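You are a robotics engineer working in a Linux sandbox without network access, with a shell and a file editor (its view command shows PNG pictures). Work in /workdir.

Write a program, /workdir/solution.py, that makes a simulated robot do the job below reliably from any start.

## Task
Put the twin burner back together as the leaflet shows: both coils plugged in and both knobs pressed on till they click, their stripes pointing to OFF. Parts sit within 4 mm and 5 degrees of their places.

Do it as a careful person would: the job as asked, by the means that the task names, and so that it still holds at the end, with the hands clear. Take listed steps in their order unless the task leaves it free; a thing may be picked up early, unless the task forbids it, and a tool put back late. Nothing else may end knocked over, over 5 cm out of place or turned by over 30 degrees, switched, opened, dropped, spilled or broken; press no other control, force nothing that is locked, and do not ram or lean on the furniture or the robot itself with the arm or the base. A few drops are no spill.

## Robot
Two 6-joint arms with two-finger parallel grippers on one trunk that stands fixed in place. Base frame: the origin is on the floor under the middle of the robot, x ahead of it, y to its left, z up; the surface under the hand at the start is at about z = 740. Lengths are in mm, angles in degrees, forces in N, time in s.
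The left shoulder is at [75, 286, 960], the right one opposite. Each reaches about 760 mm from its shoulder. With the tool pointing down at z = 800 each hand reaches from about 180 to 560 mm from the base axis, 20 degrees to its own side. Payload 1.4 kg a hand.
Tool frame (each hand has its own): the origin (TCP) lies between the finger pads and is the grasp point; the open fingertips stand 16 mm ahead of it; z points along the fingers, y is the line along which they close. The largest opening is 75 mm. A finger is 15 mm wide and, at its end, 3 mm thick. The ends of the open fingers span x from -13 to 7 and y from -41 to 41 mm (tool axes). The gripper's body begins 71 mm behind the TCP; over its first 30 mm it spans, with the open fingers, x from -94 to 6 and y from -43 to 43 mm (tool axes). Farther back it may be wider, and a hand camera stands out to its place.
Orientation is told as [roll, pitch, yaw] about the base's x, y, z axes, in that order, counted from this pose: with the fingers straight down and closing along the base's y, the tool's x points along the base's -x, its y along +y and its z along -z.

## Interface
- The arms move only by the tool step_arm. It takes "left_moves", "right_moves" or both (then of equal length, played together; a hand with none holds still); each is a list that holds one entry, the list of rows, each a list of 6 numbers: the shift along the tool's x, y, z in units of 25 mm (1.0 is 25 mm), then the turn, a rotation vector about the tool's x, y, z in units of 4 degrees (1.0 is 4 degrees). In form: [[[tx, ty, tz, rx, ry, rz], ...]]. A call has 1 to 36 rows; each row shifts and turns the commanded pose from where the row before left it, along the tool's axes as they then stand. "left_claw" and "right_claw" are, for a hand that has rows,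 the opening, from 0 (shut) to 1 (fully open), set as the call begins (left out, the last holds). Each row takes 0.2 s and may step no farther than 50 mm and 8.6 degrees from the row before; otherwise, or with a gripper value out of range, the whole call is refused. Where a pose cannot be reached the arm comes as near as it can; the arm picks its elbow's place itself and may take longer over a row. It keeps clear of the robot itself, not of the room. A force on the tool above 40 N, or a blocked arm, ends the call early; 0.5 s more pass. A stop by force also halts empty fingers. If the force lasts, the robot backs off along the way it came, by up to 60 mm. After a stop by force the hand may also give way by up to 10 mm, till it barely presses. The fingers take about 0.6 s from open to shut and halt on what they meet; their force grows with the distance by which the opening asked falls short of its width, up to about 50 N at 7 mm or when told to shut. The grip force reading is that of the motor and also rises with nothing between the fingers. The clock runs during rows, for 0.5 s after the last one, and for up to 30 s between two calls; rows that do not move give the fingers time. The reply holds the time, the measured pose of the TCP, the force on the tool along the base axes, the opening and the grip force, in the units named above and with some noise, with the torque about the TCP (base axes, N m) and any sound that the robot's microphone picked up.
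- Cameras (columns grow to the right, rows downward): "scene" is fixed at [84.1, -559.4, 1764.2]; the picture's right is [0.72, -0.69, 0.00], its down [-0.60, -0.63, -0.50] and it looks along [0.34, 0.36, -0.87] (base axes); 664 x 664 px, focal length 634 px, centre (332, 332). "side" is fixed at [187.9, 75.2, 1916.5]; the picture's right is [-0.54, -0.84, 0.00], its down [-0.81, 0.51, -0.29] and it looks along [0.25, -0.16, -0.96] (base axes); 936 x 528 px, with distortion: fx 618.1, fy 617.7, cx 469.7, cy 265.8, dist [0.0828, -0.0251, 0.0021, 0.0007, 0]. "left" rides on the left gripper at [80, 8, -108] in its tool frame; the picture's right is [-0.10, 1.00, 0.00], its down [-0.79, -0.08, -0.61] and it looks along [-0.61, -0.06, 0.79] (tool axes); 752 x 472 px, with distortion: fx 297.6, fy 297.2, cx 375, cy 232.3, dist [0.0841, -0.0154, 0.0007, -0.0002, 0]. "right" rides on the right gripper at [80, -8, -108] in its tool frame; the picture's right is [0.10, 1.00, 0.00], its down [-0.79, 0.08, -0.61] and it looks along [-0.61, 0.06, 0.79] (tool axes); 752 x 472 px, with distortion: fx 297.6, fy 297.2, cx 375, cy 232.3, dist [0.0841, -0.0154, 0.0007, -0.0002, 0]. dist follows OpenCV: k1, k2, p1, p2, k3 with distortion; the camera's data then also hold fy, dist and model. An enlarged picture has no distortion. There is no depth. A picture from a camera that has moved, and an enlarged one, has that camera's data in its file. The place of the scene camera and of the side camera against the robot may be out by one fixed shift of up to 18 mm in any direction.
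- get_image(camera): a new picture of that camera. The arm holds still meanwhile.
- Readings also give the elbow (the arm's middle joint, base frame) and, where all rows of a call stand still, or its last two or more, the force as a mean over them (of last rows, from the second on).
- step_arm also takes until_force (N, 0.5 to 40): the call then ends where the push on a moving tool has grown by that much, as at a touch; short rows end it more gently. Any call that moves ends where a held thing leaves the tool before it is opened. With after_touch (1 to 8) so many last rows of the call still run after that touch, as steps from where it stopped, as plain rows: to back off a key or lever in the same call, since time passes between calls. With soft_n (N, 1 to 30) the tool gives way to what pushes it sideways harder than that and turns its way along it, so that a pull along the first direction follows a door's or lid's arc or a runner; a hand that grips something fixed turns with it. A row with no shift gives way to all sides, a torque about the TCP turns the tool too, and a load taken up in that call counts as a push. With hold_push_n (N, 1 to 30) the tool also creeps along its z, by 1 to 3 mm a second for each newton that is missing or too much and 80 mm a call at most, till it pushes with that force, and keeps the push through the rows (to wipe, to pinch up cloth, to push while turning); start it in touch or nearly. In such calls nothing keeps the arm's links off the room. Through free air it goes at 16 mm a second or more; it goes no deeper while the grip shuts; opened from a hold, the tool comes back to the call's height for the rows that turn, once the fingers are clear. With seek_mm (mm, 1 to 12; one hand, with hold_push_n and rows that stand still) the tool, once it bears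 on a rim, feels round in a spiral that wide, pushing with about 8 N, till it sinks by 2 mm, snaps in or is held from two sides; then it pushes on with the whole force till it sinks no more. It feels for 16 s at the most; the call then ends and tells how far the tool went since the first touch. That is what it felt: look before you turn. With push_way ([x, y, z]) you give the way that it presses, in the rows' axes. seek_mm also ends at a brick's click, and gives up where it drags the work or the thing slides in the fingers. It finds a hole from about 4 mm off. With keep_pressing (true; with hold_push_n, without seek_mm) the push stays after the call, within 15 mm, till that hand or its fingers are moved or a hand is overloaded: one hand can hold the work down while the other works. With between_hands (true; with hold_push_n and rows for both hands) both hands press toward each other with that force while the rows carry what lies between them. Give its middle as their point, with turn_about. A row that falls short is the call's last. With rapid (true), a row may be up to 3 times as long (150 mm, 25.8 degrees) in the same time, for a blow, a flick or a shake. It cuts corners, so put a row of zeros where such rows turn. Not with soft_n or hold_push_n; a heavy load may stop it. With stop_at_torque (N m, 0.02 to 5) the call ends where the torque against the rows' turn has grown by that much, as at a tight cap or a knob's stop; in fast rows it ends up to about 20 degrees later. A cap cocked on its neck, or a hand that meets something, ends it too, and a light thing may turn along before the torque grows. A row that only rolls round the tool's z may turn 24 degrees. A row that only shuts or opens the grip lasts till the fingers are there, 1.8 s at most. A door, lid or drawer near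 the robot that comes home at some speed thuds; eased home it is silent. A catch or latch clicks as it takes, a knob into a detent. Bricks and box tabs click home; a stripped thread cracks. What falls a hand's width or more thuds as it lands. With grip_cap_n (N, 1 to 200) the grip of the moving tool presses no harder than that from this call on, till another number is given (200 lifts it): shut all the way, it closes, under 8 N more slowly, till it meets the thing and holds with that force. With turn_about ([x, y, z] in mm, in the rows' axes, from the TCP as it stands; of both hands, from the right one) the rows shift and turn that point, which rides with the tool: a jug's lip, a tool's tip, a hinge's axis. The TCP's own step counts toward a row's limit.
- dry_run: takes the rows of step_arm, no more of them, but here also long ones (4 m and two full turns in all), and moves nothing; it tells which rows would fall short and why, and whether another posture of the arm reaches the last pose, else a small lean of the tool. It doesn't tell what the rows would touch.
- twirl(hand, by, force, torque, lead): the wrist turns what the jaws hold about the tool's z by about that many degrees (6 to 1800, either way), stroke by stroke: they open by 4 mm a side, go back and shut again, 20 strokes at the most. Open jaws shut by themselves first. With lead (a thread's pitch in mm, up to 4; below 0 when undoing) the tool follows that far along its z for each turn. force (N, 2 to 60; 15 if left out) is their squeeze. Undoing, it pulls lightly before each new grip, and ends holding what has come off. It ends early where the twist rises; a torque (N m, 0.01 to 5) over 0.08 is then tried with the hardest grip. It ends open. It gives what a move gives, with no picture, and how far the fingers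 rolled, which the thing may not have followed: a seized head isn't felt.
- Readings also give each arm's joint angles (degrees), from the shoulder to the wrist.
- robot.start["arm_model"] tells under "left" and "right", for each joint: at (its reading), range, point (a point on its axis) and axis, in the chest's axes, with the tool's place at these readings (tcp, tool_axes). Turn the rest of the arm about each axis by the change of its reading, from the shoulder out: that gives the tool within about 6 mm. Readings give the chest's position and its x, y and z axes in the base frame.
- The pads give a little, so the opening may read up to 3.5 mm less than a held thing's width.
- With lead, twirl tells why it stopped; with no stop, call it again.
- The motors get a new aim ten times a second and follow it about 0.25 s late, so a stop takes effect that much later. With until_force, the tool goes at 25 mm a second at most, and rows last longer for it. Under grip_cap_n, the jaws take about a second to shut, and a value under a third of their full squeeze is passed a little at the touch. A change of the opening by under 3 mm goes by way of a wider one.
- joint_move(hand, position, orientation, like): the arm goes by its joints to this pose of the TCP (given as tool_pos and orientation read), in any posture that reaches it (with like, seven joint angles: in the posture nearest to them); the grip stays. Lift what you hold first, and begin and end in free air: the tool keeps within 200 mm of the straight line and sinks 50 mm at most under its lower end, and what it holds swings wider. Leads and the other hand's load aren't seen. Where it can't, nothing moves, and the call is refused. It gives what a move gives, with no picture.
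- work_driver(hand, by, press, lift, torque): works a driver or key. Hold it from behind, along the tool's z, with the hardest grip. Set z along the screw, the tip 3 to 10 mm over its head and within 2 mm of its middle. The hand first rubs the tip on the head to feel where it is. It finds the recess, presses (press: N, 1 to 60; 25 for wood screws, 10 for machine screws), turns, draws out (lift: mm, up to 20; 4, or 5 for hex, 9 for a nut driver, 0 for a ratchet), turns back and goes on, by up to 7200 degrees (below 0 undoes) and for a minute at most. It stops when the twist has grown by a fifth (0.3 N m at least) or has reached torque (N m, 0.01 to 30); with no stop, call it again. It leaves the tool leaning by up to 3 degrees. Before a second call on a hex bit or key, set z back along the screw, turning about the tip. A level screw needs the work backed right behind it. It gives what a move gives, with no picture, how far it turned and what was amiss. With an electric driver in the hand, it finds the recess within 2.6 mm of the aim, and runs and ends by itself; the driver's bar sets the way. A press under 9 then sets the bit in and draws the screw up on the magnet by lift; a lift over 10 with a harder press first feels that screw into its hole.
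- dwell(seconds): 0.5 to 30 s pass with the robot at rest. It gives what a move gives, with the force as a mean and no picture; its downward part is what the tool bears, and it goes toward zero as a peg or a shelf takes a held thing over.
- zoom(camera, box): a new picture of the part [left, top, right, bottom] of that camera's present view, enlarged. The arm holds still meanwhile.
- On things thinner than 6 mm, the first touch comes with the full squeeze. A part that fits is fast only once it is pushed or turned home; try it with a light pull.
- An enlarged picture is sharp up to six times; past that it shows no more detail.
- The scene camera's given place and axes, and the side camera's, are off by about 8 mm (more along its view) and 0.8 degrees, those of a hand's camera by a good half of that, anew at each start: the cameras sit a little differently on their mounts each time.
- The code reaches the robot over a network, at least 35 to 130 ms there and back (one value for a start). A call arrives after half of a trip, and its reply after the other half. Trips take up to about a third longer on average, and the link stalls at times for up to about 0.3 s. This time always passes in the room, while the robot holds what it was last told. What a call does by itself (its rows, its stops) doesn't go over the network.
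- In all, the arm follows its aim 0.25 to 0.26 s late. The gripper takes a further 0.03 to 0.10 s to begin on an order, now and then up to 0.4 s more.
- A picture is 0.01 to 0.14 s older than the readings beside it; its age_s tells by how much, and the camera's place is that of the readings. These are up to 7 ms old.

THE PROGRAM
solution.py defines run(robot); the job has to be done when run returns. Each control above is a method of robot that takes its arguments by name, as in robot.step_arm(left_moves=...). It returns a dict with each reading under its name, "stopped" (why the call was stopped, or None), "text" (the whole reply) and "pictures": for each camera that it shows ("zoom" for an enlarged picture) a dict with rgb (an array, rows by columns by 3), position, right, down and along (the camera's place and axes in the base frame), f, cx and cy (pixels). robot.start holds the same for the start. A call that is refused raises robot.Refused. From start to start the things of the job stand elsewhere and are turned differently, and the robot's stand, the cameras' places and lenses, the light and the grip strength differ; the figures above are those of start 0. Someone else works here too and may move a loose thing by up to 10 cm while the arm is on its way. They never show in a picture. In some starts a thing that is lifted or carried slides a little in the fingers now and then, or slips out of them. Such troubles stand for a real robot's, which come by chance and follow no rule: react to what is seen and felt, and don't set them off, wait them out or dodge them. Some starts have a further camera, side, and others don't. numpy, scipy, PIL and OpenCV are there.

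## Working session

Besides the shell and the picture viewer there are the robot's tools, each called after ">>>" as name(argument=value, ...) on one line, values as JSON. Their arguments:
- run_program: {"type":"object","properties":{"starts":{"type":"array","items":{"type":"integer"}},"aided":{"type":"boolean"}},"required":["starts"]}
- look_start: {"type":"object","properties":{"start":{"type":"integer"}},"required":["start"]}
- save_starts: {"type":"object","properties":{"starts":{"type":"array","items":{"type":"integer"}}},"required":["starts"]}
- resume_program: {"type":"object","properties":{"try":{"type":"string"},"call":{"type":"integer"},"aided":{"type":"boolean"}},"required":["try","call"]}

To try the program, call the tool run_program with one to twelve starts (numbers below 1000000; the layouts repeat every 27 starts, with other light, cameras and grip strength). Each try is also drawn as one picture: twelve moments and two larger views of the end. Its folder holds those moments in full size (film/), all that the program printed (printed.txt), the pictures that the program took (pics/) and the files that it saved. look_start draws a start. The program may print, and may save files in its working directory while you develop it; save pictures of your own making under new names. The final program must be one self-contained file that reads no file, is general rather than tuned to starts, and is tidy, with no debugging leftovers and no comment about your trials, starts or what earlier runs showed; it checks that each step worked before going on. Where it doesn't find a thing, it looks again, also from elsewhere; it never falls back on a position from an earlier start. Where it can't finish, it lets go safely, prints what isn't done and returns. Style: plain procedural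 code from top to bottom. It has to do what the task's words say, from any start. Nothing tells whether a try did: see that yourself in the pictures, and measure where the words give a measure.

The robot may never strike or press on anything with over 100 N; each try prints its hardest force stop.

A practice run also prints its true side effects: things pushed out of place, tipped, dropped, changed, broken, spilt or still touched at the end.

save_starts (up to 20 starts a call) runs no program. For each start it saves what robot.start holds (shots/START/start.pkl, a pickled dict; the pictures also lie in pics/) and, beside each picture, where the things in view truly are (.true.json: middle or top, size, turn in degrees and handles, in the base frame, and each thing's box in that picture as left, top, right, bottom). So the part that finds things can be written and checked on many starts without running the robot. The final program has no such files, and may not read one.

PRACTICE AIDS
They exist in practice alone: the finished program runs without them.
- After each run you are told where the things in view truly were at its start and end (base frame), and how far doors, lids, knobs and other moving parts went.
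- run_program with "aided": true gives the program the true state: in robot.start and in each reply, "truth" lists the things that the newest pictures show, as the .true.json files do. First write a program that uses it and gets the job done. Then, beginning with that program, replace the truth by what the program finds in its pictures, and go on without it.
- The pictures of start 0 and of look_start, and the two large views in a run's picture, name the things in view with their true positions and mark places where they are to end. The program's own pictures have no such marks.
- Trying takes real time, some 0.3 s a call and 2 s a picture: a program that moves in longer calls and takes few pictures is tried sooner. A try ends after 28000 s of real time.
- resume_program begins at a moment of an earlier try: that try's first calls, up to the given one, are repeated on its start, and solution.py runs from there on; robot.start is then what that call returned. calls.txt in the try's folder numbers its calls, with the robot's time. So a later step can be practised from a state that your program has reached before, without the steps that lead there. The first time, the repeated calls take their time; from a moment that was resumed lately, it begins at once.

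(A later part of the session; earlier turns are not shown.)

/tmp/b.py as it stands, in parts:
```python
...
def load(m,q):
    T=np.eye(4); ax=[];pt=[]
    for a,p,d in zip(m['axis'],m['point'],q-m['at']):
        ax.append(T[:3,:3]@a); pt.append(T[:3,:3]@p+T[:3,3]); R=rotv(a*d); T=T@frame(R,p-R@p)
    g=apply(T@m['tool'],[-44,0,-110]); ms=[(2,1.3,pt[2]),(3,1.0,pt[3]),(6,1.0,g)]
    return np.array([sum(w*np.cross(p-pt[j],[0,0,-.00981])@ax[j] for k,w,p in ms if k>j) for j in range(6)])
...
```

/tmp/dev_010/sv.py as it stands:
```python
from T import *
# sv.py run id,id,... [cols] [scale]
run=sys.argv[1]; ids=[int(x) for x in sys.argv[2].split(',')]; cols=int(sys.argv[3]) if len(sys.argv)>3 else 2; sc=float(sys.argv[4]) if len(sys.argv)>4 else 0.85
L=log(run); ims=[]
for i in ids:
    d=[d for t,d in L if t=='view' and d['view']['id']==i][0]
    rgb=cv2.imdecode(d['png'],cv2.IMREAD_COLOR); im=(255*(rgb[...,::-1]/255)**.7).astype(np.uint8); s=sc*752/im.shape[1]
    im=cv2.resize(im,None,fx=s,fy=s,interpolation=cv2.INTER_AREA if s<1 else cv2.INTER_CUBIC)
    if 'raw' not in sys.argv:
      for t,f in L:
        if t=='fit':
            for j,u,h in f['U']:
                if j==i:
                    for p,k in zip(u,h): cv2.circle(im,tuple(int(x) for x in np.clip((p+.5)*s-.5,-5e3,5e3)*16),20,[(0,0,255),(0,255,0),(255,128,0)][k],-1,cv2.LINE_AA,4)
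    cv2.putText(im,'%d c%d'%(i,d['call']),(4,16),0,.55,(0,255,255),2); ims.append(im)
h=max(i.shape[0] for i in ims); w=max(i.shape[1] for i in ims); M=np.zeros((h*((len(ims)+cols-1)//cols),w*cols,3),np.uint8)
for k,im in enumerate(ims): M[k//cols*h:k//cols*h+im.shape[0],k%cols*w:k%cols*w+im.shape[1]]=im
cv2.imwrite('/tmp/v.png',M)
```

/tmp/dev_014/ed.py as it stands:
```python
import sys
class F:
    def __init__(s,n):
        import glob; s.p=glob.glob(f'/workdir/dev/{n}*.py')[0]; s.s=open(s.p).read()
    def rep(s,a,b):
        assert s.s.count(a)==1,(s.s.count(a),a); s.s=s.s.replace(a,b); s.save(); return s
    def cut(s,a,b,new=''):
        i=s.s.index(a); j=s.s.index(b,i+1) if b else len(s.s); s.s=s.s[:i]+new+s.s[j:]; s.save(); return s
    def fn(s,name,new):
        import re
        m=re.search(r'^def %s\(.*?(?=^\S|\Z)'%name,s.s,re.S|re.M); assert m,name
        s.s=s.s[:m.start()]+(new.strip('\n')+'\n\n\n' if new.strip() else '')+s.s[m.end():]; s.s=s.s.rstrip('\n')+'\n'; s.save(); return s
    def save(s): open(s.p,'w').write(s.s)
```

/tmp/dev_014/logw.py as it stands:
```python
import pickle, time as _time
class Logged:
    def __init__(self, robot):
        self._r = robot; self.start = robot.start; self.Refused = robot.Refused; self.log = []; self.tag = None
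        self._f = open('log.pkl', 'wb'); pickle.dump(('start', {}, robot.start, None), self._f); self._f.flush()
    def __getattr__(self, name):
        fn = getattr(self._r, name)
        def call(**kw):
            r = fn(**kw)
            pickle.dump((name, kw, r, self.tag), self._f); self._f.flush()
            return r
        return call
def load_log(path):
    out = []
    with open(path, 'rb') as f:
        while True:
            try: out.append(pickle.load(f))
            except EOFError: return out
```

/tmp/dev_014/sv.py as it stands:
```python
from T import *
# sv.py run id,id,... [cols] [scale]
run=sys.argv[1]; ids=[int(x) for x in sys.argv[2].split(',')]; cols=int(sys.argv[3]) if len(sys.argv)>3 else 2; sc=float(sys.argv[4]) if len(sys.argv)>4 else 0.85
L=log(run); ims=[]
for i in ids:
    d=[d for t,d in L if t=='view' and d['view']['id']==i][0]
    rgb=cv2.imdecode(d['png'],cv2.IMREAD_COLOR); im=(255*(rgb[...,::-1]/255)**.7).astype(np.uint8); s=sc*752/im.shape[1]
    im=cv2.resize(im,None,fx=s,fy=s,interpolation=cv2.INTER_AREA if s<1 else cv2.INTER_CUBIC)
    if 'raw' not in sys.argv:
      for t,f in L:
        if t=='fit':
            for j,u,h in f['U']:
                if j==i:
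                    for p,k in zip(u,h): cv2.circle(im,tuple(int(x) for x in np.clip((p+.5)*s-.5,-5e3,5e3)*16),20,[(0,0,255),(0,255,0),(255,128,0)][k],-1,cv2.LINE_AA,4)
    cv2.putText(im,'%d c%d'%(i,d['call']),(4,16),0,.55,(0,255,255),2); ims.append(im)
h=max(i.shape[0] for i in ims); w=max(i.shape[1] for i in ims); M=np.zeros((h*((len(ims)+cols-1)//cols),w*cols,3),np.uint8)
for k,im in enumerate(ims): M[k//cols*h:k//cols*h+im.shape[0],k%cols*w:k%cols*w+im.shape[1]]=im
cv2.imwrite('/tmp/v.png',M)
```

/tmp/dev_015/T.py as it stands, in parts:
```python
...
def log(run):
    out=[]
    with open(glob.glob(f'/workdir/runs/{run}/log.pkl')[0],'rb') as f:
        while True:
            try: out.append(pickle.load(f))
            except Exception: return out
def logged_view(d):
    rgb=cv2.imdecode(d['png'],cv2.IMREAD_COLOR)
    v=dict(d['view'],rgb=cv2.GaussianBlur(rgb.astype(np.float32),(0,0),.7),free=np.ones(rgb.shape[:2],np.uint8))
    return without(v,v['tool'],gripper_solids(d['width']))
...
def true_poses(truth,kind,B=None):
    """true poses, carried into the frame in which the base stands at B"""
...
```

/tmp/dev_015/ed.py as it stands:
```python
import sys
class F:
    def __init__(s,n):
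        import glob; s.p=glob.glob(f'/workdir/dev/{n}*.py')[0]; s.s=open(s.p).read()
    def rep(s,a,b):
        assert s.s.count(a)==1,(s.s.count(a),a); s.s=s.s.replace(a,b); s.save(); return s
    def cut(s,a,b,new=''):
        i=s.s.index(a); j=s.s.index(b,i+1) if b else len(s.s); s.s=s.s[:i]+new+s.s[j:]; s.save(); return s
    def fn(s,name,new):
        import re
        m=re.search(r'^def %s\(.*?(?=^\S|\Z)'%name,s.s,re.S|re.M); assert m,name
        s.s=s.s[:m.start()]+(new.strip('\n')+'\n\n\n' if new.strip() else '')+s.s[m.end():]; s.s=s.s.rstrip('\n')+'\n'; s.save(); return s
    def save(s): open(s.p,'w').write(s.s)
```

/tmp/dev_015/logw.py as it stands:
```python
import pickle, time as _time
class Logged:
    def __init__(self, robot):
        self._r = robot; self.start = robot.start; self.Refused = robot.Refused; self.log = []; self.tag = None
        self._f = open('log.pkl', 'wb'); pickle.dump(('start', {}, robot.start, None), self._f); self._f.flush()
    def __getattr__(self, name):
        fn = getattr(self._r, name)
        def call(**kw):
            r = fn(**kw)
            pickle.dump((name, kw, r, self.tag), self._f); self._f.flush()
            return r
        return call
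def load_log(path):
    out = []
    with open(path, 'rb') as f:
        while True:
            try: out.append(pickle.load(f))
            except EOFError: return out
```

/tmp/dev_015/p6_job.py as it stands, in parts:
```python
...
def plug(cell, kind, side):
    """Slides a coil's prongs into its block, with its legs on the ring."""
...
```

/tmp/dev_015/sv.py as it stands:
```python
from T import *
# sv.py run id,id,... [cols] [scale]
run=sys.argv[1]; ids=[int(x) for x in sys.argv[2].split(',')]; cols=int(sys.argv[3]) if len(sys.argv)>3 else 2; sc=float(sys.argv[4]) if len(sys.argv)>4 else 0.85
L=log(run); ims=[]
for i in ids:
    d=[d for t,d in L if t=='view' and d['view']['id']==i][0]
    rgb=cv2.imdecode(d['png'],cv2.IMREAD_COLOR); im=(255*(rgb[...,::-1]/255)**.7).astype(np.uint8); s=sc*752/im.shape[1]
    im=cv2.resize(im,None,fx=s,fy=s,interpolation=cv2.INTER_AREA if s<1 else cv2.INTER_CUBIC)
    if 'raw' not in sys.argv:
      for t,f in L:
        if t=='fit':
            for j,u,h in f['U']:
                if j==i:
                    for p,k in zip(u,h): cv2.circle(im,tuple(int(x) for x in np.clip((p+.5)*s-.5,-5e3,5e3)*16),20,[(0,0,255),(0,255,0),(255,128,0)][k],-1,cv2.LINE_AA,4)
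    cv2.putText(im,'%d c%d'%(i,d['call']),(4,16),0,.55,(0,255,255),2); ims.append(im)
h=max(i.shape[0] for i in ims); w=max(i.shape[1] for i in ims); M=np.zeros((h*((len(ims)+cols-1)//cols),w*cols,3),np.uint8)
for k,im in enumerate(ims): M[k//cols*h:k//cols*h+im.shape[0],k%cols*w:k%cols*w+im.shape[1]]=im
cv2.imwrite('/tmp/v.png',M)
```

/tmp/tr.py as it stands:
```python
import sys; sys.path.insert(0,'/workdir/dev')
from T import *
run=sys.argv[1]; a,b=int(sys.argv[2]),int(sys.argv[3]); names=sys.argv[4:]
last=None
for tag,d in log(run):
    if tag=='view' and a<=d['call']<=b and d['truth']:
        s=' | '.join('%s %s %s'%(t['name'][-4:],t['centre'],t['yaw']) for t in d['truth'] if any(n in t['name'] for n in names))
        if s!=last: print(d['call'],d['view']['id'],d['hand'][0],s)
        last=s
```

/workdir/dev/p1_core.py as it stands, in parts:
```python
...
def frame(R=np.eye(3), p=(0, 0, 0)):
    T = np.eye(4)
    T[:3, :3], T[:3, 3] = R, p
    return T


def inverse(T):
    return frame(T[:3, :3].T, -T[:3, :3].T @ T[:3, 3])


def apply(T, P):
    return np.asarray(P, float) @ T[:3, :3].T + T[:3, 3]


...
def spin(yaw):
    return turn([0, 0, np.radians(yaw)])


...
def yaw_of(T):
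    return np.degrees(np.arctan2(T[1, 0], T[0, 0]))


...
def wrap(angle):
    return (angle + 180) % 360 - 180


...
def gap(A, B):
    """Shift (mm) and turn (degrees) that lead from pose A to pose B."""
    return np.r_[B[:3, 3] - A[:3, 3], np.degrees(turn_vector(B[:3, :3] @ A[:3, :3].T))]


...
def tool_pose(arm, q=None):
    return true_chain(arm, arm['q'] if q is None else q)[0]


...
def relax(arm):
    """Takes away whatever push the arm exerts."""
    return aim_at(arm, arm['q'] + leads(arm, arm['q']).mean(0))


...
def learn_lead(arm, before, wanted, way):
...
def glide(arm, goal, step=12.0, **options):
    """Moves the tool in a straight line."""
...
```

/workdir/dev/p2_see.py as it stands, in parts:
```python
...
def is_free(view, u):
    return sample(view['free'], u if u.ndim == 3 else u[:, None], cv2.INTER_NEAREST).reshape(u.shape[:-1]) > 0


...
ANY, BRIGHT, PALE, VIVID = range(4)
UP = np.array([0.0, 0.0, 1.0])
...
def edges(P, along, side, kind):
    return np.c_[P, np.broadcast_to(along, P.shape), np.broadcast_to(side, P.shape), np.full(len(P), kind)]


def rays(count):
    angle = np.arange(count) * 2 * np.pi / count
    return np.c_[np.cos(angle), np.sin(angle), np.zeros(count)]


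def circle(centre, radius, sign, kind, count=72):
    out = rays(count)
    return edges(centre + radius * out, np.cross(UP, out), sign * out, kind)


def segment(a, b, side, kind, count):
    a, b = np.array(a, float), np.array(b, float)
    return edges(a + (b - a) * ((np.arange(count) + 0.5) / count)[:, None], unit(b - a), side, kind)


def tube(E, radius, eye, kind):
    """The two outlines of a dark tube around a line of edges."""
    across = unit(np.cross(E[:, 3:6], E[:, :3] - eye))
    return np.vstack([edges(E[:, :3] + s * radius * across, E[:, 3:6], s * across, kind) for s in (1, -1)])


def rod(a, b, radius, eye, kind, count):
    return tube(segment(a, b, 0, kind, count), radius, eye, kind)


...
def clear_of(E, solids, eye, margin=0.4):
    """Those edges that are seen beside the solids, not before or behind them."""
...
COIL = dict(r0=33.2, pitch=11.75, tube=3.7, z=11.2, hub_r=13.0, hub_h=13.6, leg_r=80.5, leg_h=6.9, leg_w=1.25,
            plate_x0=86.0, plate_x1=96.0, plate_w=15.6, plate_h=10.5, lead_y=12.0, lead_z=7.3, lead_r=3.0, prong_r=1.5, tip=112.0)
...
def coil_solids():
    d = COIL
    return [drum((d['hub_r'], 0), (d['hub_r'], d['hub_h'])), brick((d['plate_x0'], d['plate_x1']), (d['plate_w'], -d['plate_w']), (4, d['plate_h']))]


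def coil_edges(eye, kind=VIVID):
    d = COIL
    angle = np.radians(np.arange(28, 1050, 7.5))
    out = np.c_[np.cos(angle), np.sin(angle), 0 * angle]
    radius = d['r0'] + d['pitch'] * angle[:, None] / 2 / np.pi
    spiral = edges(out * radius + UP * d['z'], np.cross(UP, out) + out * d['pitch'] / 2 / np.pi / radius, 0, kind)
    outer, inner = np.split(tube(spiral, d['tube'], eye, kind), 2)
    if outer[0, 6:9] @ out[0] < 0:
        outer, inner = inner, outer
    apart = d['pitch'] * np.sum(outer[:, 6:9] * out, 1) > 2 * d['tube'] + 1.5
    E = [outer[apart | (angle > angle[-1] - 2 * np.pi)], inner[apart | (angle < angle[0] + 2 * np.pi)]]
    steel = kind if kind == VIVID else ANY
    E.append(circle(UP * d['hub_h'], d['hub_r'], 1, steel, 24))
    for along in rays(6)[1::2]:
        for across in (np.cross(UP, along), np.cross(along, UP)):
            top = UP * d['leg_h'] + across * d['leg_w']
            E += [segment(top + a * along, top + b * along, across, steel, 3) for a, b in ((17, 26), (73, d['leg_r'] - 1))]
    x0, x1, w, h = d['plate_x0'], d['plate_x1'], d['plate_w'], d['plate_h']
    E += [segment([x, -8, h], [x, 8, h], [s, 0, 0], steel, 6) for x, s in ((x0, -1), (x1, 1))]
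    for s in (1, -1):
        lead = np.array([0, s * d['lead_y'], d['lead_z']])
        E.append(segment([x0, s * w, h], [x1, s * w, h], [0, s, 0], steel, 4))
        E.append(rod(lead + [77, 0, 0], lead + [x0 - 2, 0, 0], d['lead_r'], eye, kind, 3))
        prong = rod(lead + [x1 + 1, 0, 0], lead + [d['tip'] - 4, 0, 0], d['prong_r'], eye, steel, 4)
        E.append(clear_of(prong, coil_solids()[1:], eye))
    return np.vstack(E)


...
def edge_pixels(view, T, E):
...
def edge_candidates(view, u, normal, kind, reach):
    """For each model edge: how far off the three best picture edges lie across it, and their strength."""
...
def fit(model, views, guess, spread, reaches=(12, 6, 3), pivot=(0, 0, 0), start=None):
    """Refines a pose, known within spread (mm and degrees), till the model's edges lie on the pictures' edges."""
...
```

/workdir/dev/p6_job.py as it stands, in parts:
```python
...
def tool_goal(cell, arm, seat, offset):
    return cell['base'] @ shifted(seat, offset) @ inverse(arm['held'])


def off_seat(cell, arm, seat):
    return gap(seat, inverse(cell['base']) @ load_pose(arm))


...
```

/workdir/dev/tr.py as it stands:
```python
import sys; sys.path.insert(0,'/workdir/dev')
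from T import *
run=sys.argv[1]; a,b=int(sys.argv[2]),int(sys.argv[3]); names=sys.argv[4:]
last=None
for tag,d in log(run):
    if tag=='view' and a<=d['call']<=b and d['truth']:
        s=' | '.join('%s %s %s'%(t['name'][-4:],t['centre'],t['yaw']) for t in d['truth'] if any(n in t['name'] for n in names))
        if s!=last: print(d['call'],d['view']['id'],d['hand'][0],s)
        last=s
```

View /tmp/v.png

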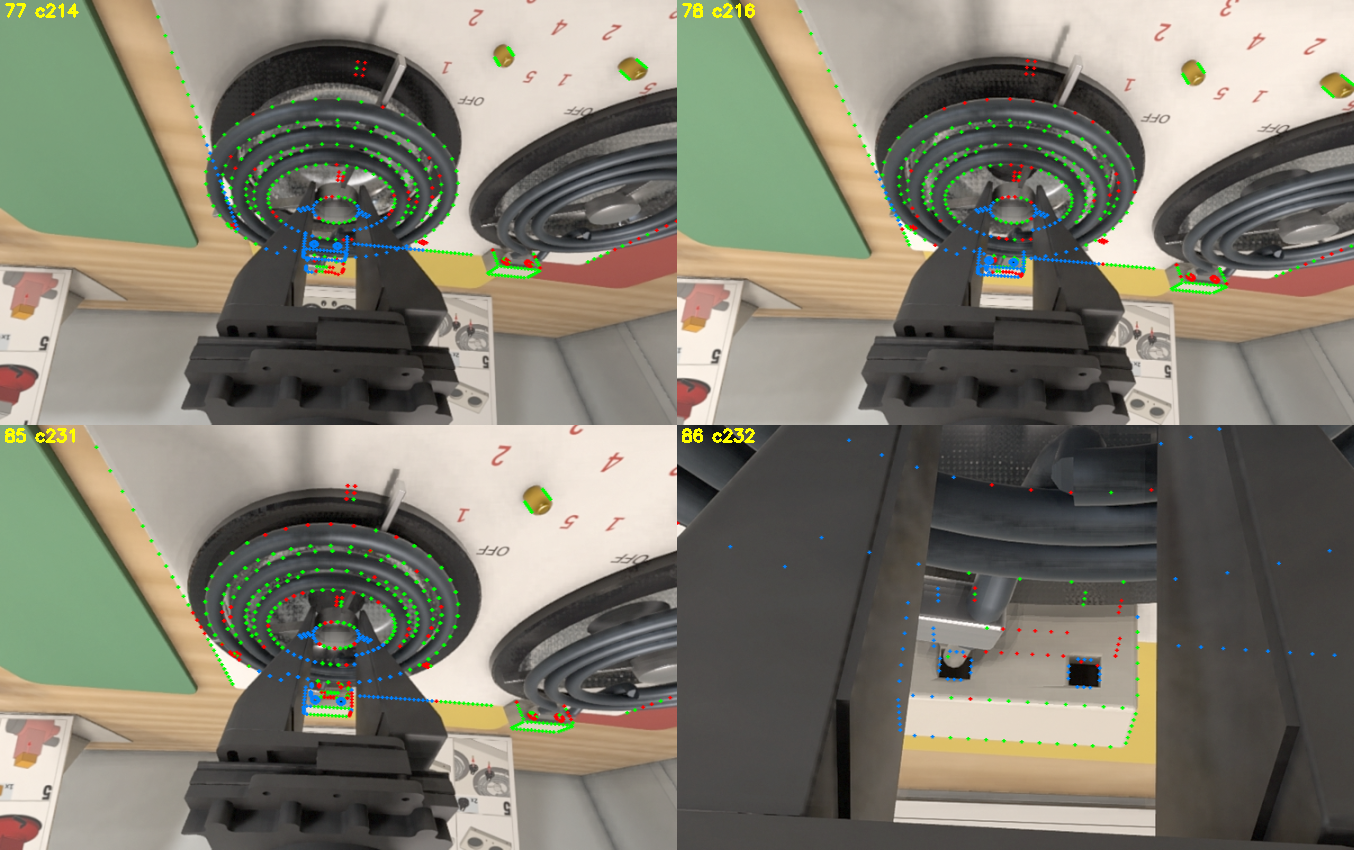

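```bash
cd /workdir/dev; ./py tl.py 019_start6 407 436 F | cut -c1-190 | head -60; ./py tr.py 019_start10 150 350 coil | cut -c1-120 | head -30;  ./py sv.py 019_start6 72,73,75,76 2 0.9
```

```text
407     {} w 25.1 F [-16.49, 1.94, 13.67]  []
407 MSG push [-1.7  0.7  0.3  0.2  0.8  0.3] trail [-2.2  2.9 -0.2 -8.4  7.  -1.2] [-16.5   1.9  13.7]
408     {} w 25.1 F [-17.2, -0.21, 14.53]  []
408 MSG pushed coil [-1.5  0.8  0.3  0.2  0.8  0.2] False 16
409     {} w 25.1 F [-2.63, -0.28, -0.01]  []
410     {} w 25.1 F [9.56, 3.62, -4.2]  []
410 519 play glide r [ 300.7 -125.9  833.1] err [12.7  3.2  3.7  0.8 -2.7 -0.3]
411     {} w 25.1 F [1.08, 0.8, -3.23]  []
411 MSG FAIL coil the coil did not snap in
412     {} w 0.0 F [0.84, 0.15, 0.01]  []
413     {} w 25.1 F [0.06, 0.9, -2.8]  []
414     {} w 25.1 F [-0.5, -0.6, -7.5]  []
414 524 play glide r [ 301.  -126.7  855.4] err [-0.5 -0.2  0.2  0.1  0.   0. ]
415     {} w 25.1 F [-17.1, -2.8, -0.3]  ['heard: pop']
415 526 play swing r [ 448.5 -155.   843.5] err [-76.6  -8.3 -11.8  -2.3  17.9   1.9]
416     {} w 24.7 F [-2.88, 2.5, 19.39]  []
416 528 play glide r [ 452.2 -157.6  828.6] err [-72.9 -11.   17.8  -3.1  16.5   2. ]
417     {} w 24.7 F [-9.41, 1.48, 34.71]  []
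417 532 play glide r [ 452.4 -158.1  826.1] err [-72.7 -11.4  50.2  -2.8  16.    1.2]
418     {} w 24.7 F [-10.2, 2.87, 33.51]  []
418 533 play settle r [ 452.  -158.7  825.7] err [-69.3  -9.5  45.5  -2.2  14.    1.2]
419     {} w 24.7 F [-11.88, 2.78, 32.72]  []
419 534 play settle r [ 451.6 -158.9  824.6] err [-69.6  -9.8  44.2  -2.1  14.2   1.2]
420     {} w 24.7 F [-8.53, 3.15, 39.59] stopped in row 36 (right hand): the force on the tool passed its limit []
420 542 play glide r [ 449.7 -158.2  827.6] err [-75.4 -11.5  61.2  -1.9  16.    1.3]
420 MSG FAIL coil a move was cut short: stopped in row 36 (right hand): the force on the tool passed its limit at 42 N (the readings are from after the stop); the commanded pose is now the m
421     {} w 0.0 F [-0.03, 0.0, 0.15]  []
422     {} w 24.7 F [-2.74, -0.41, 1.96]  []
423     {} w 24.7 F [-0.5, 0.2, -6.3]  []
423 546 play glide r [ 448.3 -158.5  869.7] err [ -0.9  -0.7 -15.1  -0.3   1.   -0. ]
424     {'hand': 'right', 'position': [444.4, -178.4, 869.9], 'orientation': [0.9, -0.5, 13.2], 'like': [16.8, 42.0, 0.0, 72.3, 65.2, 89.2, 3.6]} w 24.7 F [3.0, 1.5, 0.1]  []
425     {} w 24.7 F [-20.2, -2.3, 0.4]  []
425 549 play swing r [ 462.8 -157.9  879.8] err [-62.3 -11.2  -5.   -1.9  14.5   0.7]
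426     {} w 24.6 F [0.2, -0.3, 0.8] stopped in row 7 (right hand): the force on the tool passed its limit  []
426 551 play glide r [ 455.9 -168.3  828.7] err [-69.2 -21.6  17.8  -4.1  15.9   0.1]
426 MSG FAIL coil a move was cut short: stopped in row 7 (right hand): the force on the tool passed its limit at 40 N (the readings are from after the stop); the commanded pose is now the me
427     {} w 0.0 F [-0.17, 0.06, 0.04]  []
428     {} w 24.6 F [-0.54, 0.13, 0.7]  []
429     {} w 24.7 F [-1.1, 0.1, -11.8]  []
429 555 play glide r [ 463.5 -167.3  874.5] err [  7.8   0.9 -10.7  -0.1  -1.7  -0.1]
430     {'hand': 'right', 'position': [459.5, -187.6, 874.4], 'orientation': [-1.8, -2.9, 12.4], 'like': [16.1, 42.4, 0.0, 70.1, 64.7, 92.0, 3.7]} w 24.7 F [-0.1, -0.6, 0.2]  []
431     {} w 24.7 F [-5.5, -1.6, 4.0]  []
431 557 play swing r [ 470.8 -166.8  879.6] err [-54.3 -20.1  -5.6  -4.5  12.8   0.6]
432     {} w 24.7 F [-1.26, -0.49, 17.15]  []
432 560 play glide r [ 467.5 -176.3  828.2] err [-57.6 -29.6  17.4  -7.5  13.1   0.3]
433     {} w 24.7 F [-9.59, -3.16, 33.65]  []
433 563 play glide r [ 467.1 -176.   826.9] err [-58.  -29.3  51.   -7.2  12.8   0.2]
434     {} w 24.7 F [-7.79, -3.38, 34.23]  []
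434 565 play settle r [ 465.5 -176.2  824.4] err [-56.4 -28.1  46.1  -6.6  11.1   1.5]
435     {} w 24.7 F [-9.05, -4.03, 33.55]  []
435 566 play settle r [ 465.4 -175.8  824.4] err [-56.6 -27.6  45.4  -6.7  11.1   1.5]
436     {} w 24.7 F [-10.01, -4.12, 39.24] stopped in row 34 (right hand): the force on the tool passed its limit []
436 573 play glide r [ 463.9 -177.1  828.7] err [-61.2 -30.5  62.4  -6.9  12.4  -0.1]
436 MSG FAIL coil a move was cut short: stopped in row 34 (right hand): the force on the tool passed its limit at 42 N (the readings are from after the stop); the commanded pose is now the m
150 56 l coil [596.0, 187.0, 755.0] -90.0 | coil [596.0, -67.0, 755.0] -90.0
162 60 l coil [600.0, 186.0, 777.0] -90.0 | coil [596.0, -67.0, 755.0] -90.0
165 61 l coil [353.0, 159.0, 846.0] -90.0 | coil [596.0, -67.0, 755.0] -90.0
167 62 l coil [354.0, 159.0, 829.0] -90.0 | coil [596.0, -67.0, 755.0] -90.0
170 63 l coil [351.0, 159.0, 820.0] -90.0 | coil [596.0, -67.0, 755.0] -90.0
174 65 l coil [356.0, 160.0, 815.0] -90.0 | coil [596.0, -67.0, 755.0] -90.0
180 67 l coil [358.0, 160.0, 814.0] -90.0 | coil [596.0, -67.0, 755.0] -90.0
191 69 l coil [372.0, 160.0, 814.0] -90.0 | coil [596.0, -67.0, 755.0] -90.0
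209 77 r coil [372.0, 160.0, 814.0] -90.0 | coil [594.0, -74.0, 772.0] -96.0
212 78 r coil [372.0, 160.0, 814.0] -90.0 | coil [351.0, -48.0, 845.0] -97.0
214 79 r coil [372.0, 160.0, 814.0] -90.0 | coil [351.0, -47.0, 828.0] -97.0
216 80 r coil [372.0, 160.0, 814.0] -90.0 | coil [353.0, -46.0, 819.0] -97.0
219 82 r coil [372.0, 160.0, 814.0] -90.0 | coil [354.0, -46.0, 816.0] -97.0
225 84 r coil [372.0, 160.0, 814.0] -90.0 | coil [357.0, -46.0, 815.0] -97.0
236 86 r coil [372.0, 160.0, 814.0] -90.0 | coil [356.0, -48.0, 820.0] -97.0
242 88 r coil [372.0, 160.0, 814.0] -90.0 | coil [355.0, -47.0, 817.0] -97.0
246 90 r coil [372.0, 160.0, 814.0] -90.0 | coil [356.0, -45.0, 815.0] -98.0
260 92 r coil [372.0, 160.0, 814.0] -90.0 | coil [353.0, -45.0, 822.0] -97.0
265 94 r coil [372.0, 160.0, 814.0] -90.0 | coil [353.0, -43.0, 817.0] -97.0
268 96 r coil [372.0, 160.0, 814.0] -90.0 | coil [355.0, -44.0, 817.0] -97.0
276 98 r coil [372.0, 160.0, 814.0] -90.0 | coil [357.0, -45.0, 815.0] -97.0
280 100 r coil [372.0, 160.0, 814.0] -90.0 | coil [356.0, -44.0, 815.0] -98.0
291 102 r coil [372.0, 160.0, 814.0] -90.0 | coil [353.0, -50.0, 822.0] -99.0
294 104 r coil [372.0, 160.0, 814.0] -90.0 | coil [355.0, -47.0, 819.0] -99.0
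299 106 r coil [372.0, 160.0, 814.0] -90.0 | coil [354.0, -47.0, 817.0] -98.0
306 108 r coil [372.0, 160.0, 814.0] -90.0 | coil [356.0, -45.0, 816.0] -98.0
309 110 r coil [372.0, 160.0, 814.0] -90.0 | coil [355.0, -46.0, 815.0] -98.0
321 112 r coil [372.0, 160.0, 814.0] -90.0 | coil [354.0, -49.0, 820.0] -98.0
324 114 r coil [372.0, 160.0, 814.0] -90.0 | coil [352.0, -48.0, 818.0] -98.0
328 116 r coil [372.0, 160.0, 814.0] -90.0 | coil [354.0, -46.0, 817.0] -98.0
```

View /tmp/v.png

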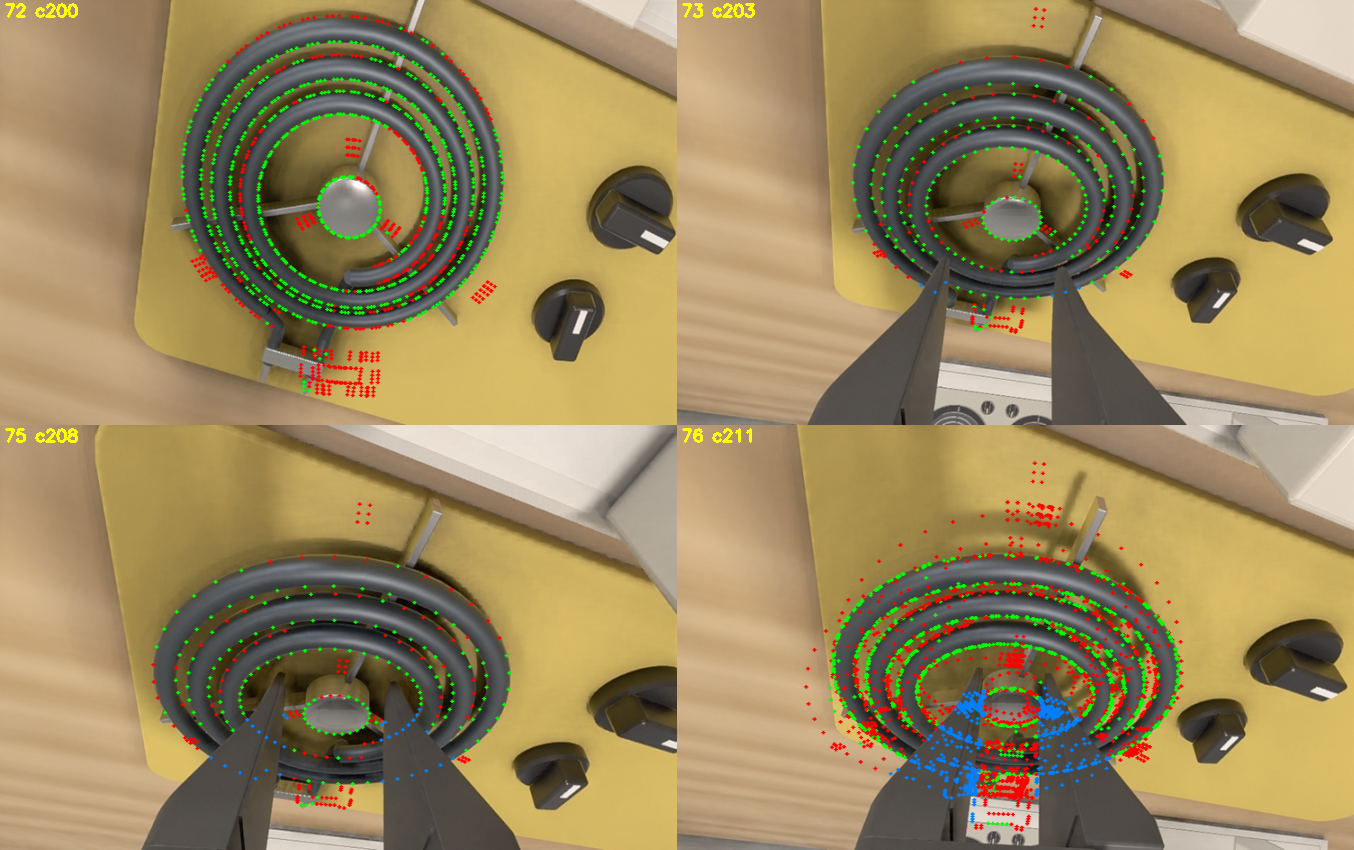

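```bash
cd /workdir/dev; cp -r /workdir/dev /tmp/dev_019; ./py - <<'E'
from ed import F
F('p2').fn('coil_edges','''def coil_marks(eye, kind):
    """The edges that tell how a coil is turned: its legs and its plug."""
    d, steel, E = COIL, kind, []
    for along in rays(6)[1::2]:
        for across in (np.cross(UP, along), np.cross(along, UP)):
            top = UP * d['leg_h'] + across * d['leg_w']
            E += [segment(top + a * along, top + b * along, across, steel, 3) for a, b in ((17, 26), (73, d['leg_r'] - 1))]
    x0, x1, w, h = d['plate_x0'], d['plate_x1'], d['plate_w'], d['plate_h']
    E += [segment([x, -8, h], [x, 8, h], [s, 0, 0], steel, 6) for x, s in ((x0, -1), (x1, 1))]
    for s in (1, -1):
        lead = np.array([0, s * d['lead_y'], d['lead_z']])
        E.append(segment([x0, s * w, h], [x1, s * w, h], [0, s, 0], steel, 4))
        E.append(rod(lead + [77, 0, 0], lead + [x0 - 2, 0, 0], d['lead_r'], eye, kind, 3))
        prong = rod(lead + [x1 + 1, 0, 0], lead + [d['tip'] - 4, 0, 0], d['prong_r'], eye, steel, 4)
        E.append(clear_of(prong, coil_solids()[1:], eye))
    return np.vstack(E)


def coil_edges(eye, kind=VIVID):
    d = COIL
    angle = np.radians(np.arange(28, 1050, 7.5))
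    out = np.c_[np.cos(angle), np.sin(angle), 0 * angle]
    radius = d['r0'] + d['pitch'] * angle[:, None] / 2 / np.pi
    spiral = edges(out * radius + UP * d['z'], np.cross(UP, out) + out * d['pitch'] / 2 / np.pi / radius, 0, kind)
    outer, inner = np.split(tube(spiral, d['tube'], eye, kind), 2)
    if outer[0, 6:9] @ out[0] < 0:
        outer, inner = inner, outer
    apart = d['pitch'] * np.sum(outer[:, 6:9] * out, 1) > 2 * d['tube'] + 1.5
    return np.vstack([outer[apart | (angle > angle[-1] - 2 * np.pi)], inner[apart | (angle < angle[0] + 2 * np.pi)],
                      circle(UP * d['hub_h'], d['hub_r'], 1, kind, 24), coil_marks(eye, kind)])
''')
E
sed -i "s/d, steel, E = COIL, kind, \[\]/d, E = COIL, []/; s/, steel, /, kind, /g" p2_see.py; grep -n "steel" p*.py
cat > /tmp/coildata.py <<'E'
import sys; sys.path.insert(0,'/workdir/dev')
from T import *
D=[]
for run in sorted(glob.glob('/workdir/runs/01[79]_*')):
    run=run.split('/')[-1]; L=log(run); V={d['view']['id']:d for t,d in L if t=='view'}; best={}
    for t,d in L:
        if t=='fit' and d['by']=='measure' and d['U'] and len(d['U'][0][1])>250:
            i=d['U'][0][0]
            if d['result']['share']>best.get(i,(0.45,))[0]: best[i]=(d['result']['share'],d['result']['pose'])
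    for i,(s,T) in best.items():
        tr=V[i]['truth']
        P=min(true_poses(tr,'coil'),key=lambda P:np.linalg.norm(P[:3,3]-T[:3,3]))
        D.append(dict(run=run,id=i,d={k:V[i][k] for k in ('view','png','width')},T=T,share=s,true=yaw_of(P)))
pickle.dump(D,open('/tmp/coildata.pkl','wb')); print(len(D))
E
./py /tmp/coildata.py
```

```text
418
```

```bash
cd /workdir/dev; cat > /tmp/yaw.py <<'E'
import sys; sys.path.insert(0,'/workdir/dev')
from T import *
D=pickle.load(open('/tmp/coildata.pkl','rb'))
def support(view,T,E,reach):
    u,n=edge_pixels(view,T,E); o,s=edge_candidates(view,u,n,E[:,9],reach)
    return np.sum(np.max(np.minimum(s/8,1)/(1+(o/reach*2)**2)**2,1)), is_free(view,u).sum()
rows=[]
for k,d in enumerate(D):
    v=logged_view(d['d']); T=d['T']; shade=VIVID if T[2,3]<785 else ANY
    px=v['f'][0]/np.linalg.norm(T[:3,3]-v['pose'][:3,3]); reach=max(2,1.0*px)
    yaws=np.arange(-30,30.1,1.0); out=[]
    for sh in (shade,ANY):
        sc=[]
        for y in yaws:
            P=T@frame(spin(y)); sc.append(support(v,P,coil_marks(apply(inverse(P),v['pose'][:3,3]),sh),reach))
        sc=np.array(sc); out.append(sc)
        if shade==ANY: out.append(sc); break
    rows.append((d['run'],d['id'],shade,wrap(d['true']-yaw_of(T)),px,out))
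pickle.dump(rows,open('/tmp/yawrows.pkl','wb'))
E
time ./py /tmp/yaw.py; cat > /tmp/yaw2.py <<'E'
import pickle,numpy as np
rows=pickle.load(open('/tmp/yawrows.pkl','rb')); yaws=np.arange(-30,30.1,1.0)
for name,f in (('own',lambda o:o[0][:,0]),('any',lambda o:o[1][:,0]),('sum',lambda o:o[0][:,0]+o[1][:,0])):
  for shade in (3,0):
    R=[];bad=[]
    for run,i,sh,true,px,out in rows:
        if sh!=shade: continue
        s=f(out); b=yaws[s.argmax()]; other=s[np.abs(yaws-b)>3.5].max()
        ok=abs(b-true)<5.5; R.append((ok,s.max()/other,s.max(),s.max()/np.median(s)))
        if not ok: bad.append('%s/%d t%.0f b%.0f r%.2f'%(run[1:].replace('_start',':'),i,true,b,s.max()/other))
    R=np.array(R); print(name,shade,len(R),'wrong',int((1-R[:,0]).sum()),'ratio pct',np.percentile(R[:,1],[2,10,50]).round(2),'max',np.percentile(R[:,2],[2,10,50]).round(1),'vs med',np.percentile(R[:,3],[2,10,50]).round(1)); print('   ',bad[:14])
E
./py /tmp/yaw2.py
```

```text
own 3 191 wrong 0 ratio pct [2.86 3.67 4.66] max [22.7 27.6 46.9] vs med [15.7 17.6 23.5]
    []
own 0 227 wrong 4 ratio pct [1.1  1.28 1.83] max [16.  19.2 25.8] vs med [2.4 3.1 5.1]
    ['19:10/88 t-9 b0 r1.01', '19:6/79 t-14 b-7 r1.22', '19:6/105 t-16 b0 r1.11', '19:6/127 t-17 b0 r1.07']
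any 3 191 wrong 0 ratio pct [1.86 2.11 2.65] max [25.9 32.1 45.9] vs med [4.  5.9 8. ]
    []
any 0 227 wrong 4 ratio pct [1.1  1.28 1.83] max [16.  19.2 25.8] vs med [2.4 3.1 5.1]
    ['19:10/88 t-9 b0 r1.01', '19:6/79 t-14 b-7 r1.22', '19:6/105 t-16 b0 r1.11', '19:6/127 t-17 b0 r1.07']
sum 3 191 wrong 0 ratio pct [2.52 2.84 3.53] max [53.2 59.8 93.7] vs med [ 6.4  8.9 12. ]
    []
sum 0 227 wrong 4 ratio pct [1.1  1.28 1.83] max [32.  38.4 51.7] vs med [2.4 3.1 5.1]
    ['19:10/88 t-9 b0 r1.01', '19:6/79 t-14 b-7 r1.22', '19:6/105 t-16 b0 r1.11', '19:6/127 t-17 b0 r1.07']
real	4m5.080s
user	4m3.308s
sys	0m0.520s
```

```bash
cd /workdir/dev; ./py - <<'E'
from ed import F
F('p4').rep('''def measure(view, kind, guess''','''def coil_turn(view, pose, shade, reach):
    """A coil's spiral looks much the same at any turn; its legs and its plug tell how far it is turned from a pose."""
    def support(yaw):
        T = pose @ frame(spin(yaw))
        E = coil_marks(apply(inverse(T), view['pose'][:3, 3]), shade)
        offset, strength = edge_candidates(view, *edge_pixels(view, T, E), E[:, 9], reach)
        return np.sum(np.max(np.minimum(strength / 8, 1) / (1 + (2 * offset / reach) ** 2) ** 2, 1)) * (1.2 if abs(yaw) < 2 else 1)
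    return max(range(-30, 31), key=support)


def measure(view, kind, guess''')
F('p4').rep('''key=lambda found: found['share'])
    return best
''','''key=lambda found: found['share'])
    yaw = coil_turn(view, best['pose'], shade, max(2, pixels)) if kind == 'coil' and best['share'] > 0.3 else 0
    return best if abs(yaw) < 2 else fit(model, [view], best['pose'] @ frame(spin(yaw)), spread, reaches, pivot)
''')
F('p1').rep('''    if free:
        learn_lead(arm, before, at, way)
''','''    if np.linalg.norm(gap(tool_pose(arm), tool_pose(arm, at))[:3]) > 30:
        return dict(relax(arm), stopped='the hand was held back')
    if free:
        learn_lead(arm, before, at, way)
''')
F('p6').rep('''def align(cell''','''def draw_back(cell, arm, seat, way):
    """Pulls the held part out of its seat, harder and harder. Tells whether it came."""
    for back in (18, 26, 32):
        glide(arm, tool_goal(cell, arm, seat, -back * way), step=3, free=False)
        came = off_seat(cell, arm, seat)[:3] @ way < -15
        if came:
            break
    relax(arm)
    return came


def align(cell''')
F('p6').rep('''            if not arm['snapped']:
                glide(arm, tool_goal(cell, arm, seat, -18 * way), step=3, free=False)
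                relax(arm)
            if arm['snapped'] or np.linalg.norm(off_seat(cell, arm, seat)[:3]) < 3:
                return
''','''            if arm['snapped'] or not draw_back(cell, arm, seat, way):
                return
''')
E
for r in 2:349 3:299 3:360 4:244 10:472 10:522 10:640; do s=${r%:*}; c=${r#*:}; echo "== $r"; ./py tl.py 019_start$s $((c-6)) $c | grep "view\|fit\|MSG" | cut -c1-150 | tail -n 7; ./py tr.py 019_start$s $((c-12)) $((c+8)) knob | cut -c1-120; done
```

```text
== 2:349
343     fit measure 0.95 87 [662.2  21.  748. ] yaw 83.0 tilt 0.4 d [ 3.3  1.3 -2.6 -0.4  0.1  8. ]
343     fit measure 0.72 67 [662.2  21.  748. ] yaw -97.1 tilt 0.7 d [ 2.9  1.4 -3.1 -0.5  0.5  7.9]
346   view 122 l f298
346 MSG spot skirt 0 [376.9 430.2 748. ] [376.9 400.2 748. ]
349   view 123 l f1256
349     fit measure 0.43 34 [661.4  29.5 735.8] yaw 77.6 tilt 1.6 d [-2.2  0.5  0.5  1.9 -0.7 -5.4]
349 MSG FAIL knob the knob is not where it was seen
338 118 l knob [268.0, 41.0, 810.0] -89.0 | knob [671.0, 34.0, 759.0] -5.0
== 3:299
294     fit measure 0.58 49 [536.5  87.5 748.5] yaw -90.7 tilt 2.6 d [ 1.5 -1.5 -3.2 -1.7  2.  -0.7]
297   view 106 l f1046
297     fit measure 0.70 64 [536.6  86.5 748.1] yaw 91.4 tilt 2.0 d [-0.1 -0.2  0.8 -2.2 -0.8 -0.2]
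299   view 107 l f1471
299     fit measure 0.23 20 [537.7  87.1 748.2] yaw 88.5 tilt 2.7 d [ 1.1  0.6  0.   0.7 -2.6 -2.8]
299     fit measure 0.57 40 [544.6  85.2 750.5] yaw 90.1 tilt 4.6 d [-0.6 -1.2  2.1 -2.5 -0.9 -1.2]
299 MSG FAIL knob the knob is not where it was seen
289 102 r knob [545.0, 75.0, 759.0] 0.0 | knob [598.0, 46.0, 759.0] 132.0
299 107 l knob [551.0, 70.0, 759.0] -1.0 | knob [598.0, 46.0, 759.0] 132.0
306 108 l knob [554.0, 70.0, 759.0] -1.0 | knob [598.0, 46.0, 759.0] 132.0
== 3:360
354     fit measure 0.71 68 [589.7  58.4 749.1] yaw 43.4 tilt 0.6 d [ 1.2  1.3 -2.  -0.6 -0.1 -1.5]
354     fit measure 0.94 90 [589.6  58.3 749.1] yaw -136.2 tilt 0.5 d [ 1.   1.4 -2.  -0.5  0.2 13.8]
357   view 126 l f298
357 MSG spot skirt 0 [420.3 467.8 748. ] [420.3 452.8 748. ]
360   view 127 l f1188
360     fit measure 0.14 13 [581.5  49.4 757.6] yaw -137.3 tilt 2.4 d [-0.1  0.1 -0.3 -1.7 -1.2 -1. ]
360 MSG FAIL knob the knob is not where it was seen
349 122 l knob [268.0, 91.0, 810.0] -89.0 | knob [598.0, 46.0, 759.0] 132.0
360 127 l knob [268.0, 91.0, 810.0] -89.0 | knob [596.0, -8.0, 759.0] 131.0
== 4:244
239     fit measure 0.59 49 [539.1  75.  746.1] yaw 58.4 tilt 2.1 d [ 2.1 -1.2 -4.1  2.1 -0.  -1.5]
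239     fit measure 0.84 70 [539.   74.8 746.1] yaw -122.5 tilt 1.3 d [  2.2  -1.4  -3.6   0.7   1.1 -17.5]
241   view 90 l f298
241 MSG spot skirt 0 [389.3 499.9 748. ] [389.3 484.9 748. ]
244   view 91 l f1029
244     fit measure 0.01 1 [534.7  78.3 738.5] yaw -122.7 tilt 1.3 d [ 0.   0.   0.   0.  -0.  -0.1]
244 MSG FAIL knob the knob is not where it was seen
234 86 r knob [538.0, 58.0, 759.0] 145.0 | knob [671.0, -205.0, 751.0] -77.0
244 91 l knob [582.0, -11.0, 759.0] 143.0 | knob [671.0, -205.0, 751.0] -77.0
== 10:472
466     fit measure 0.29 26 [ 625.8 -212.4  750.5] yaw -130.2 tilt 3.5 d [-0.6  0.   0.9 -3.5  0.1  4.9]
466     fit measure 0.30 27 [ 625.1 -211.6  752. ] yaw 10.0 tilt 6.6 d [-2.1  1.   1.4 -6.6  0.5 -4.9]
469   view 157 r f298
469 MSG spot skirt 0 [ 437.1 -339.   748. ] [ 437.1 -339.   748. ]
472   view 158 r f1383
472     fit measure 0.45 42 [ 622.9 -221.7  749.8] yaw -100.6 tilt 22.5 d [ 1.8  0.2 -2.6  0.8  5.6 -5.1]
472 MSG FAIL knob the knob is not where it was seen
462 154 r knob [268.0, 91.0, 810.0] -91.0 | knob [620.0, -233.0, 757.0] 170.0
== 10:522
517 MSG spot skirt 0 [ 437.1 -339.   748. ] [ 437.1 -339.   748. ]
520   view 184 r f1201
520     fit measure 0.51 47 [ 631.1 -223.5  744.3] yaw -98.4 tilt 10.0 d [ 0.9 -0.6  0.7  0.6  0.1  4.5]
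522   view 185 r f1484
522     fit measure 0.35 33 [ 631.9 -225.9  743.8] yaw -93.8 tilt 12.7 d [ 0.8 -2.4 -0.5 -2.4  2.5  4.5]
522     fit measure 0.50 47 [ 633.2 -226.1  742.9] yaw -93.2 tilt 14.7 d [ 2.5 -0.5 -0.6 -1.8  4.6  5. ]
522 MSG FAIL knob the knob is not where it was seen
511 180 l knob [268.0, 91.0, 810.0] -91.0 | knob [620.0, -233.0, 757.0] 170.0
== 10:640
634     fit measure 0.41 39 [ 632.1 -214.1  751.6] yaw 78.4 tilt 6.4 d [ -1.1   1.1   1.3  -6.4  -0.2 -11.5]
634     fit measure 0.42 39 [ 631.8 -213.3  752.4] yaw 77.5 tilt 7.0 d [-1.2  1.8  2.3 -7.  -0.5  2.6]
637   view 226 r f298
637 MSG spot skirt 0 [ 437.1 -339.   748. ] [ 437.1 -339.   748. ]
640   view 227 r f1342
640     fit measure 0.48 45 [ 637.4 -225.2  744.4] yaw -90.2 tilt 13.0 d [ 3.2 -0.7 -2.2  0.2 -0.9  3.6]
640 MSG FAIL knob the knob is not where it was seen
629 222 r knob [268.0, 91.0, 810.0] -91.0 | knob [627.0, -236.0, 755.0] 175.0
```

```bash
cd /workdir/dev; ./py sv.py 019_start2 123,124 2 0.62; cp /tmp/v.png /tmp/a.png; ./py sv.py 019_start3 106,107 2 0.62; cp /tmp/v.png /tmp/b.png;  ./py sv.py 019_start10 156,158,184,185 2 0.62; ./py -c "
import cv2,numpy as np
cv2.imwrite('/tmp/v.png',np.vstack([cv2.imread(f) for f in ('/tmp/a.png','/tmp/b.png','/tmp/v.png')]))"; ./py tl.py 019_start3 292 300 | cut -c1-150 | grep -v "fit measure 0.[0-6]"
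```

```text
292     {'left_claw': 0.0} w 0.1 F [-13.91, 7.31, -4.75]  []
292 407 play swing l [501.8 100.9 938.7] err [-0.   0.6 -6.4  0.5  1.5  0. ]
293   view 104 l f298
294   view 105 l f1504
294     fit measure 0.79 67 [536.8  87.5 747.9] yaw 91.5 tilt 1.0 d [ 1.7 -1.2 -4.1  0.2  1.   1.5]
294     fit measure 0.79 67 [536.8  87.5 747.9] yaw 91.5 tilt 1.0 d [ 2.5 -1.3 -3.1  0.3  1.  16.5]
295     {'left_claw': 0.32} w 24.3 F [-9.9, 2.9, -1.0]  []
295 414 play swing l [530.2  90.2 846.6] err [ 0.2  1.9 -6.9  0.3  0.7 -0.3]
296     {'left_claw': 0.32} w 24.3 F [0.6, 0.34, 2.55]  []
296 415 play glide l [531.5  86.2 805.5] err [ -5.8   1.2 -13.4   0.6   1.6  -0. ]
297   view 106 l f1046
297     fit measure 0.70 64 [536.6  86.5 748.1] yaw 91.4 tilt 2.0 d [-0.1 -0.2  0.8 -2.2 -0.8 -0.2]
298 417 play glide l [534.3  86.6 790.7] err [-2.5  1.7  0.5  0.1  0.7 -0.1]
299   view 107 l f1471
299 MSG FAIL knob the knob is not where it was seen
```

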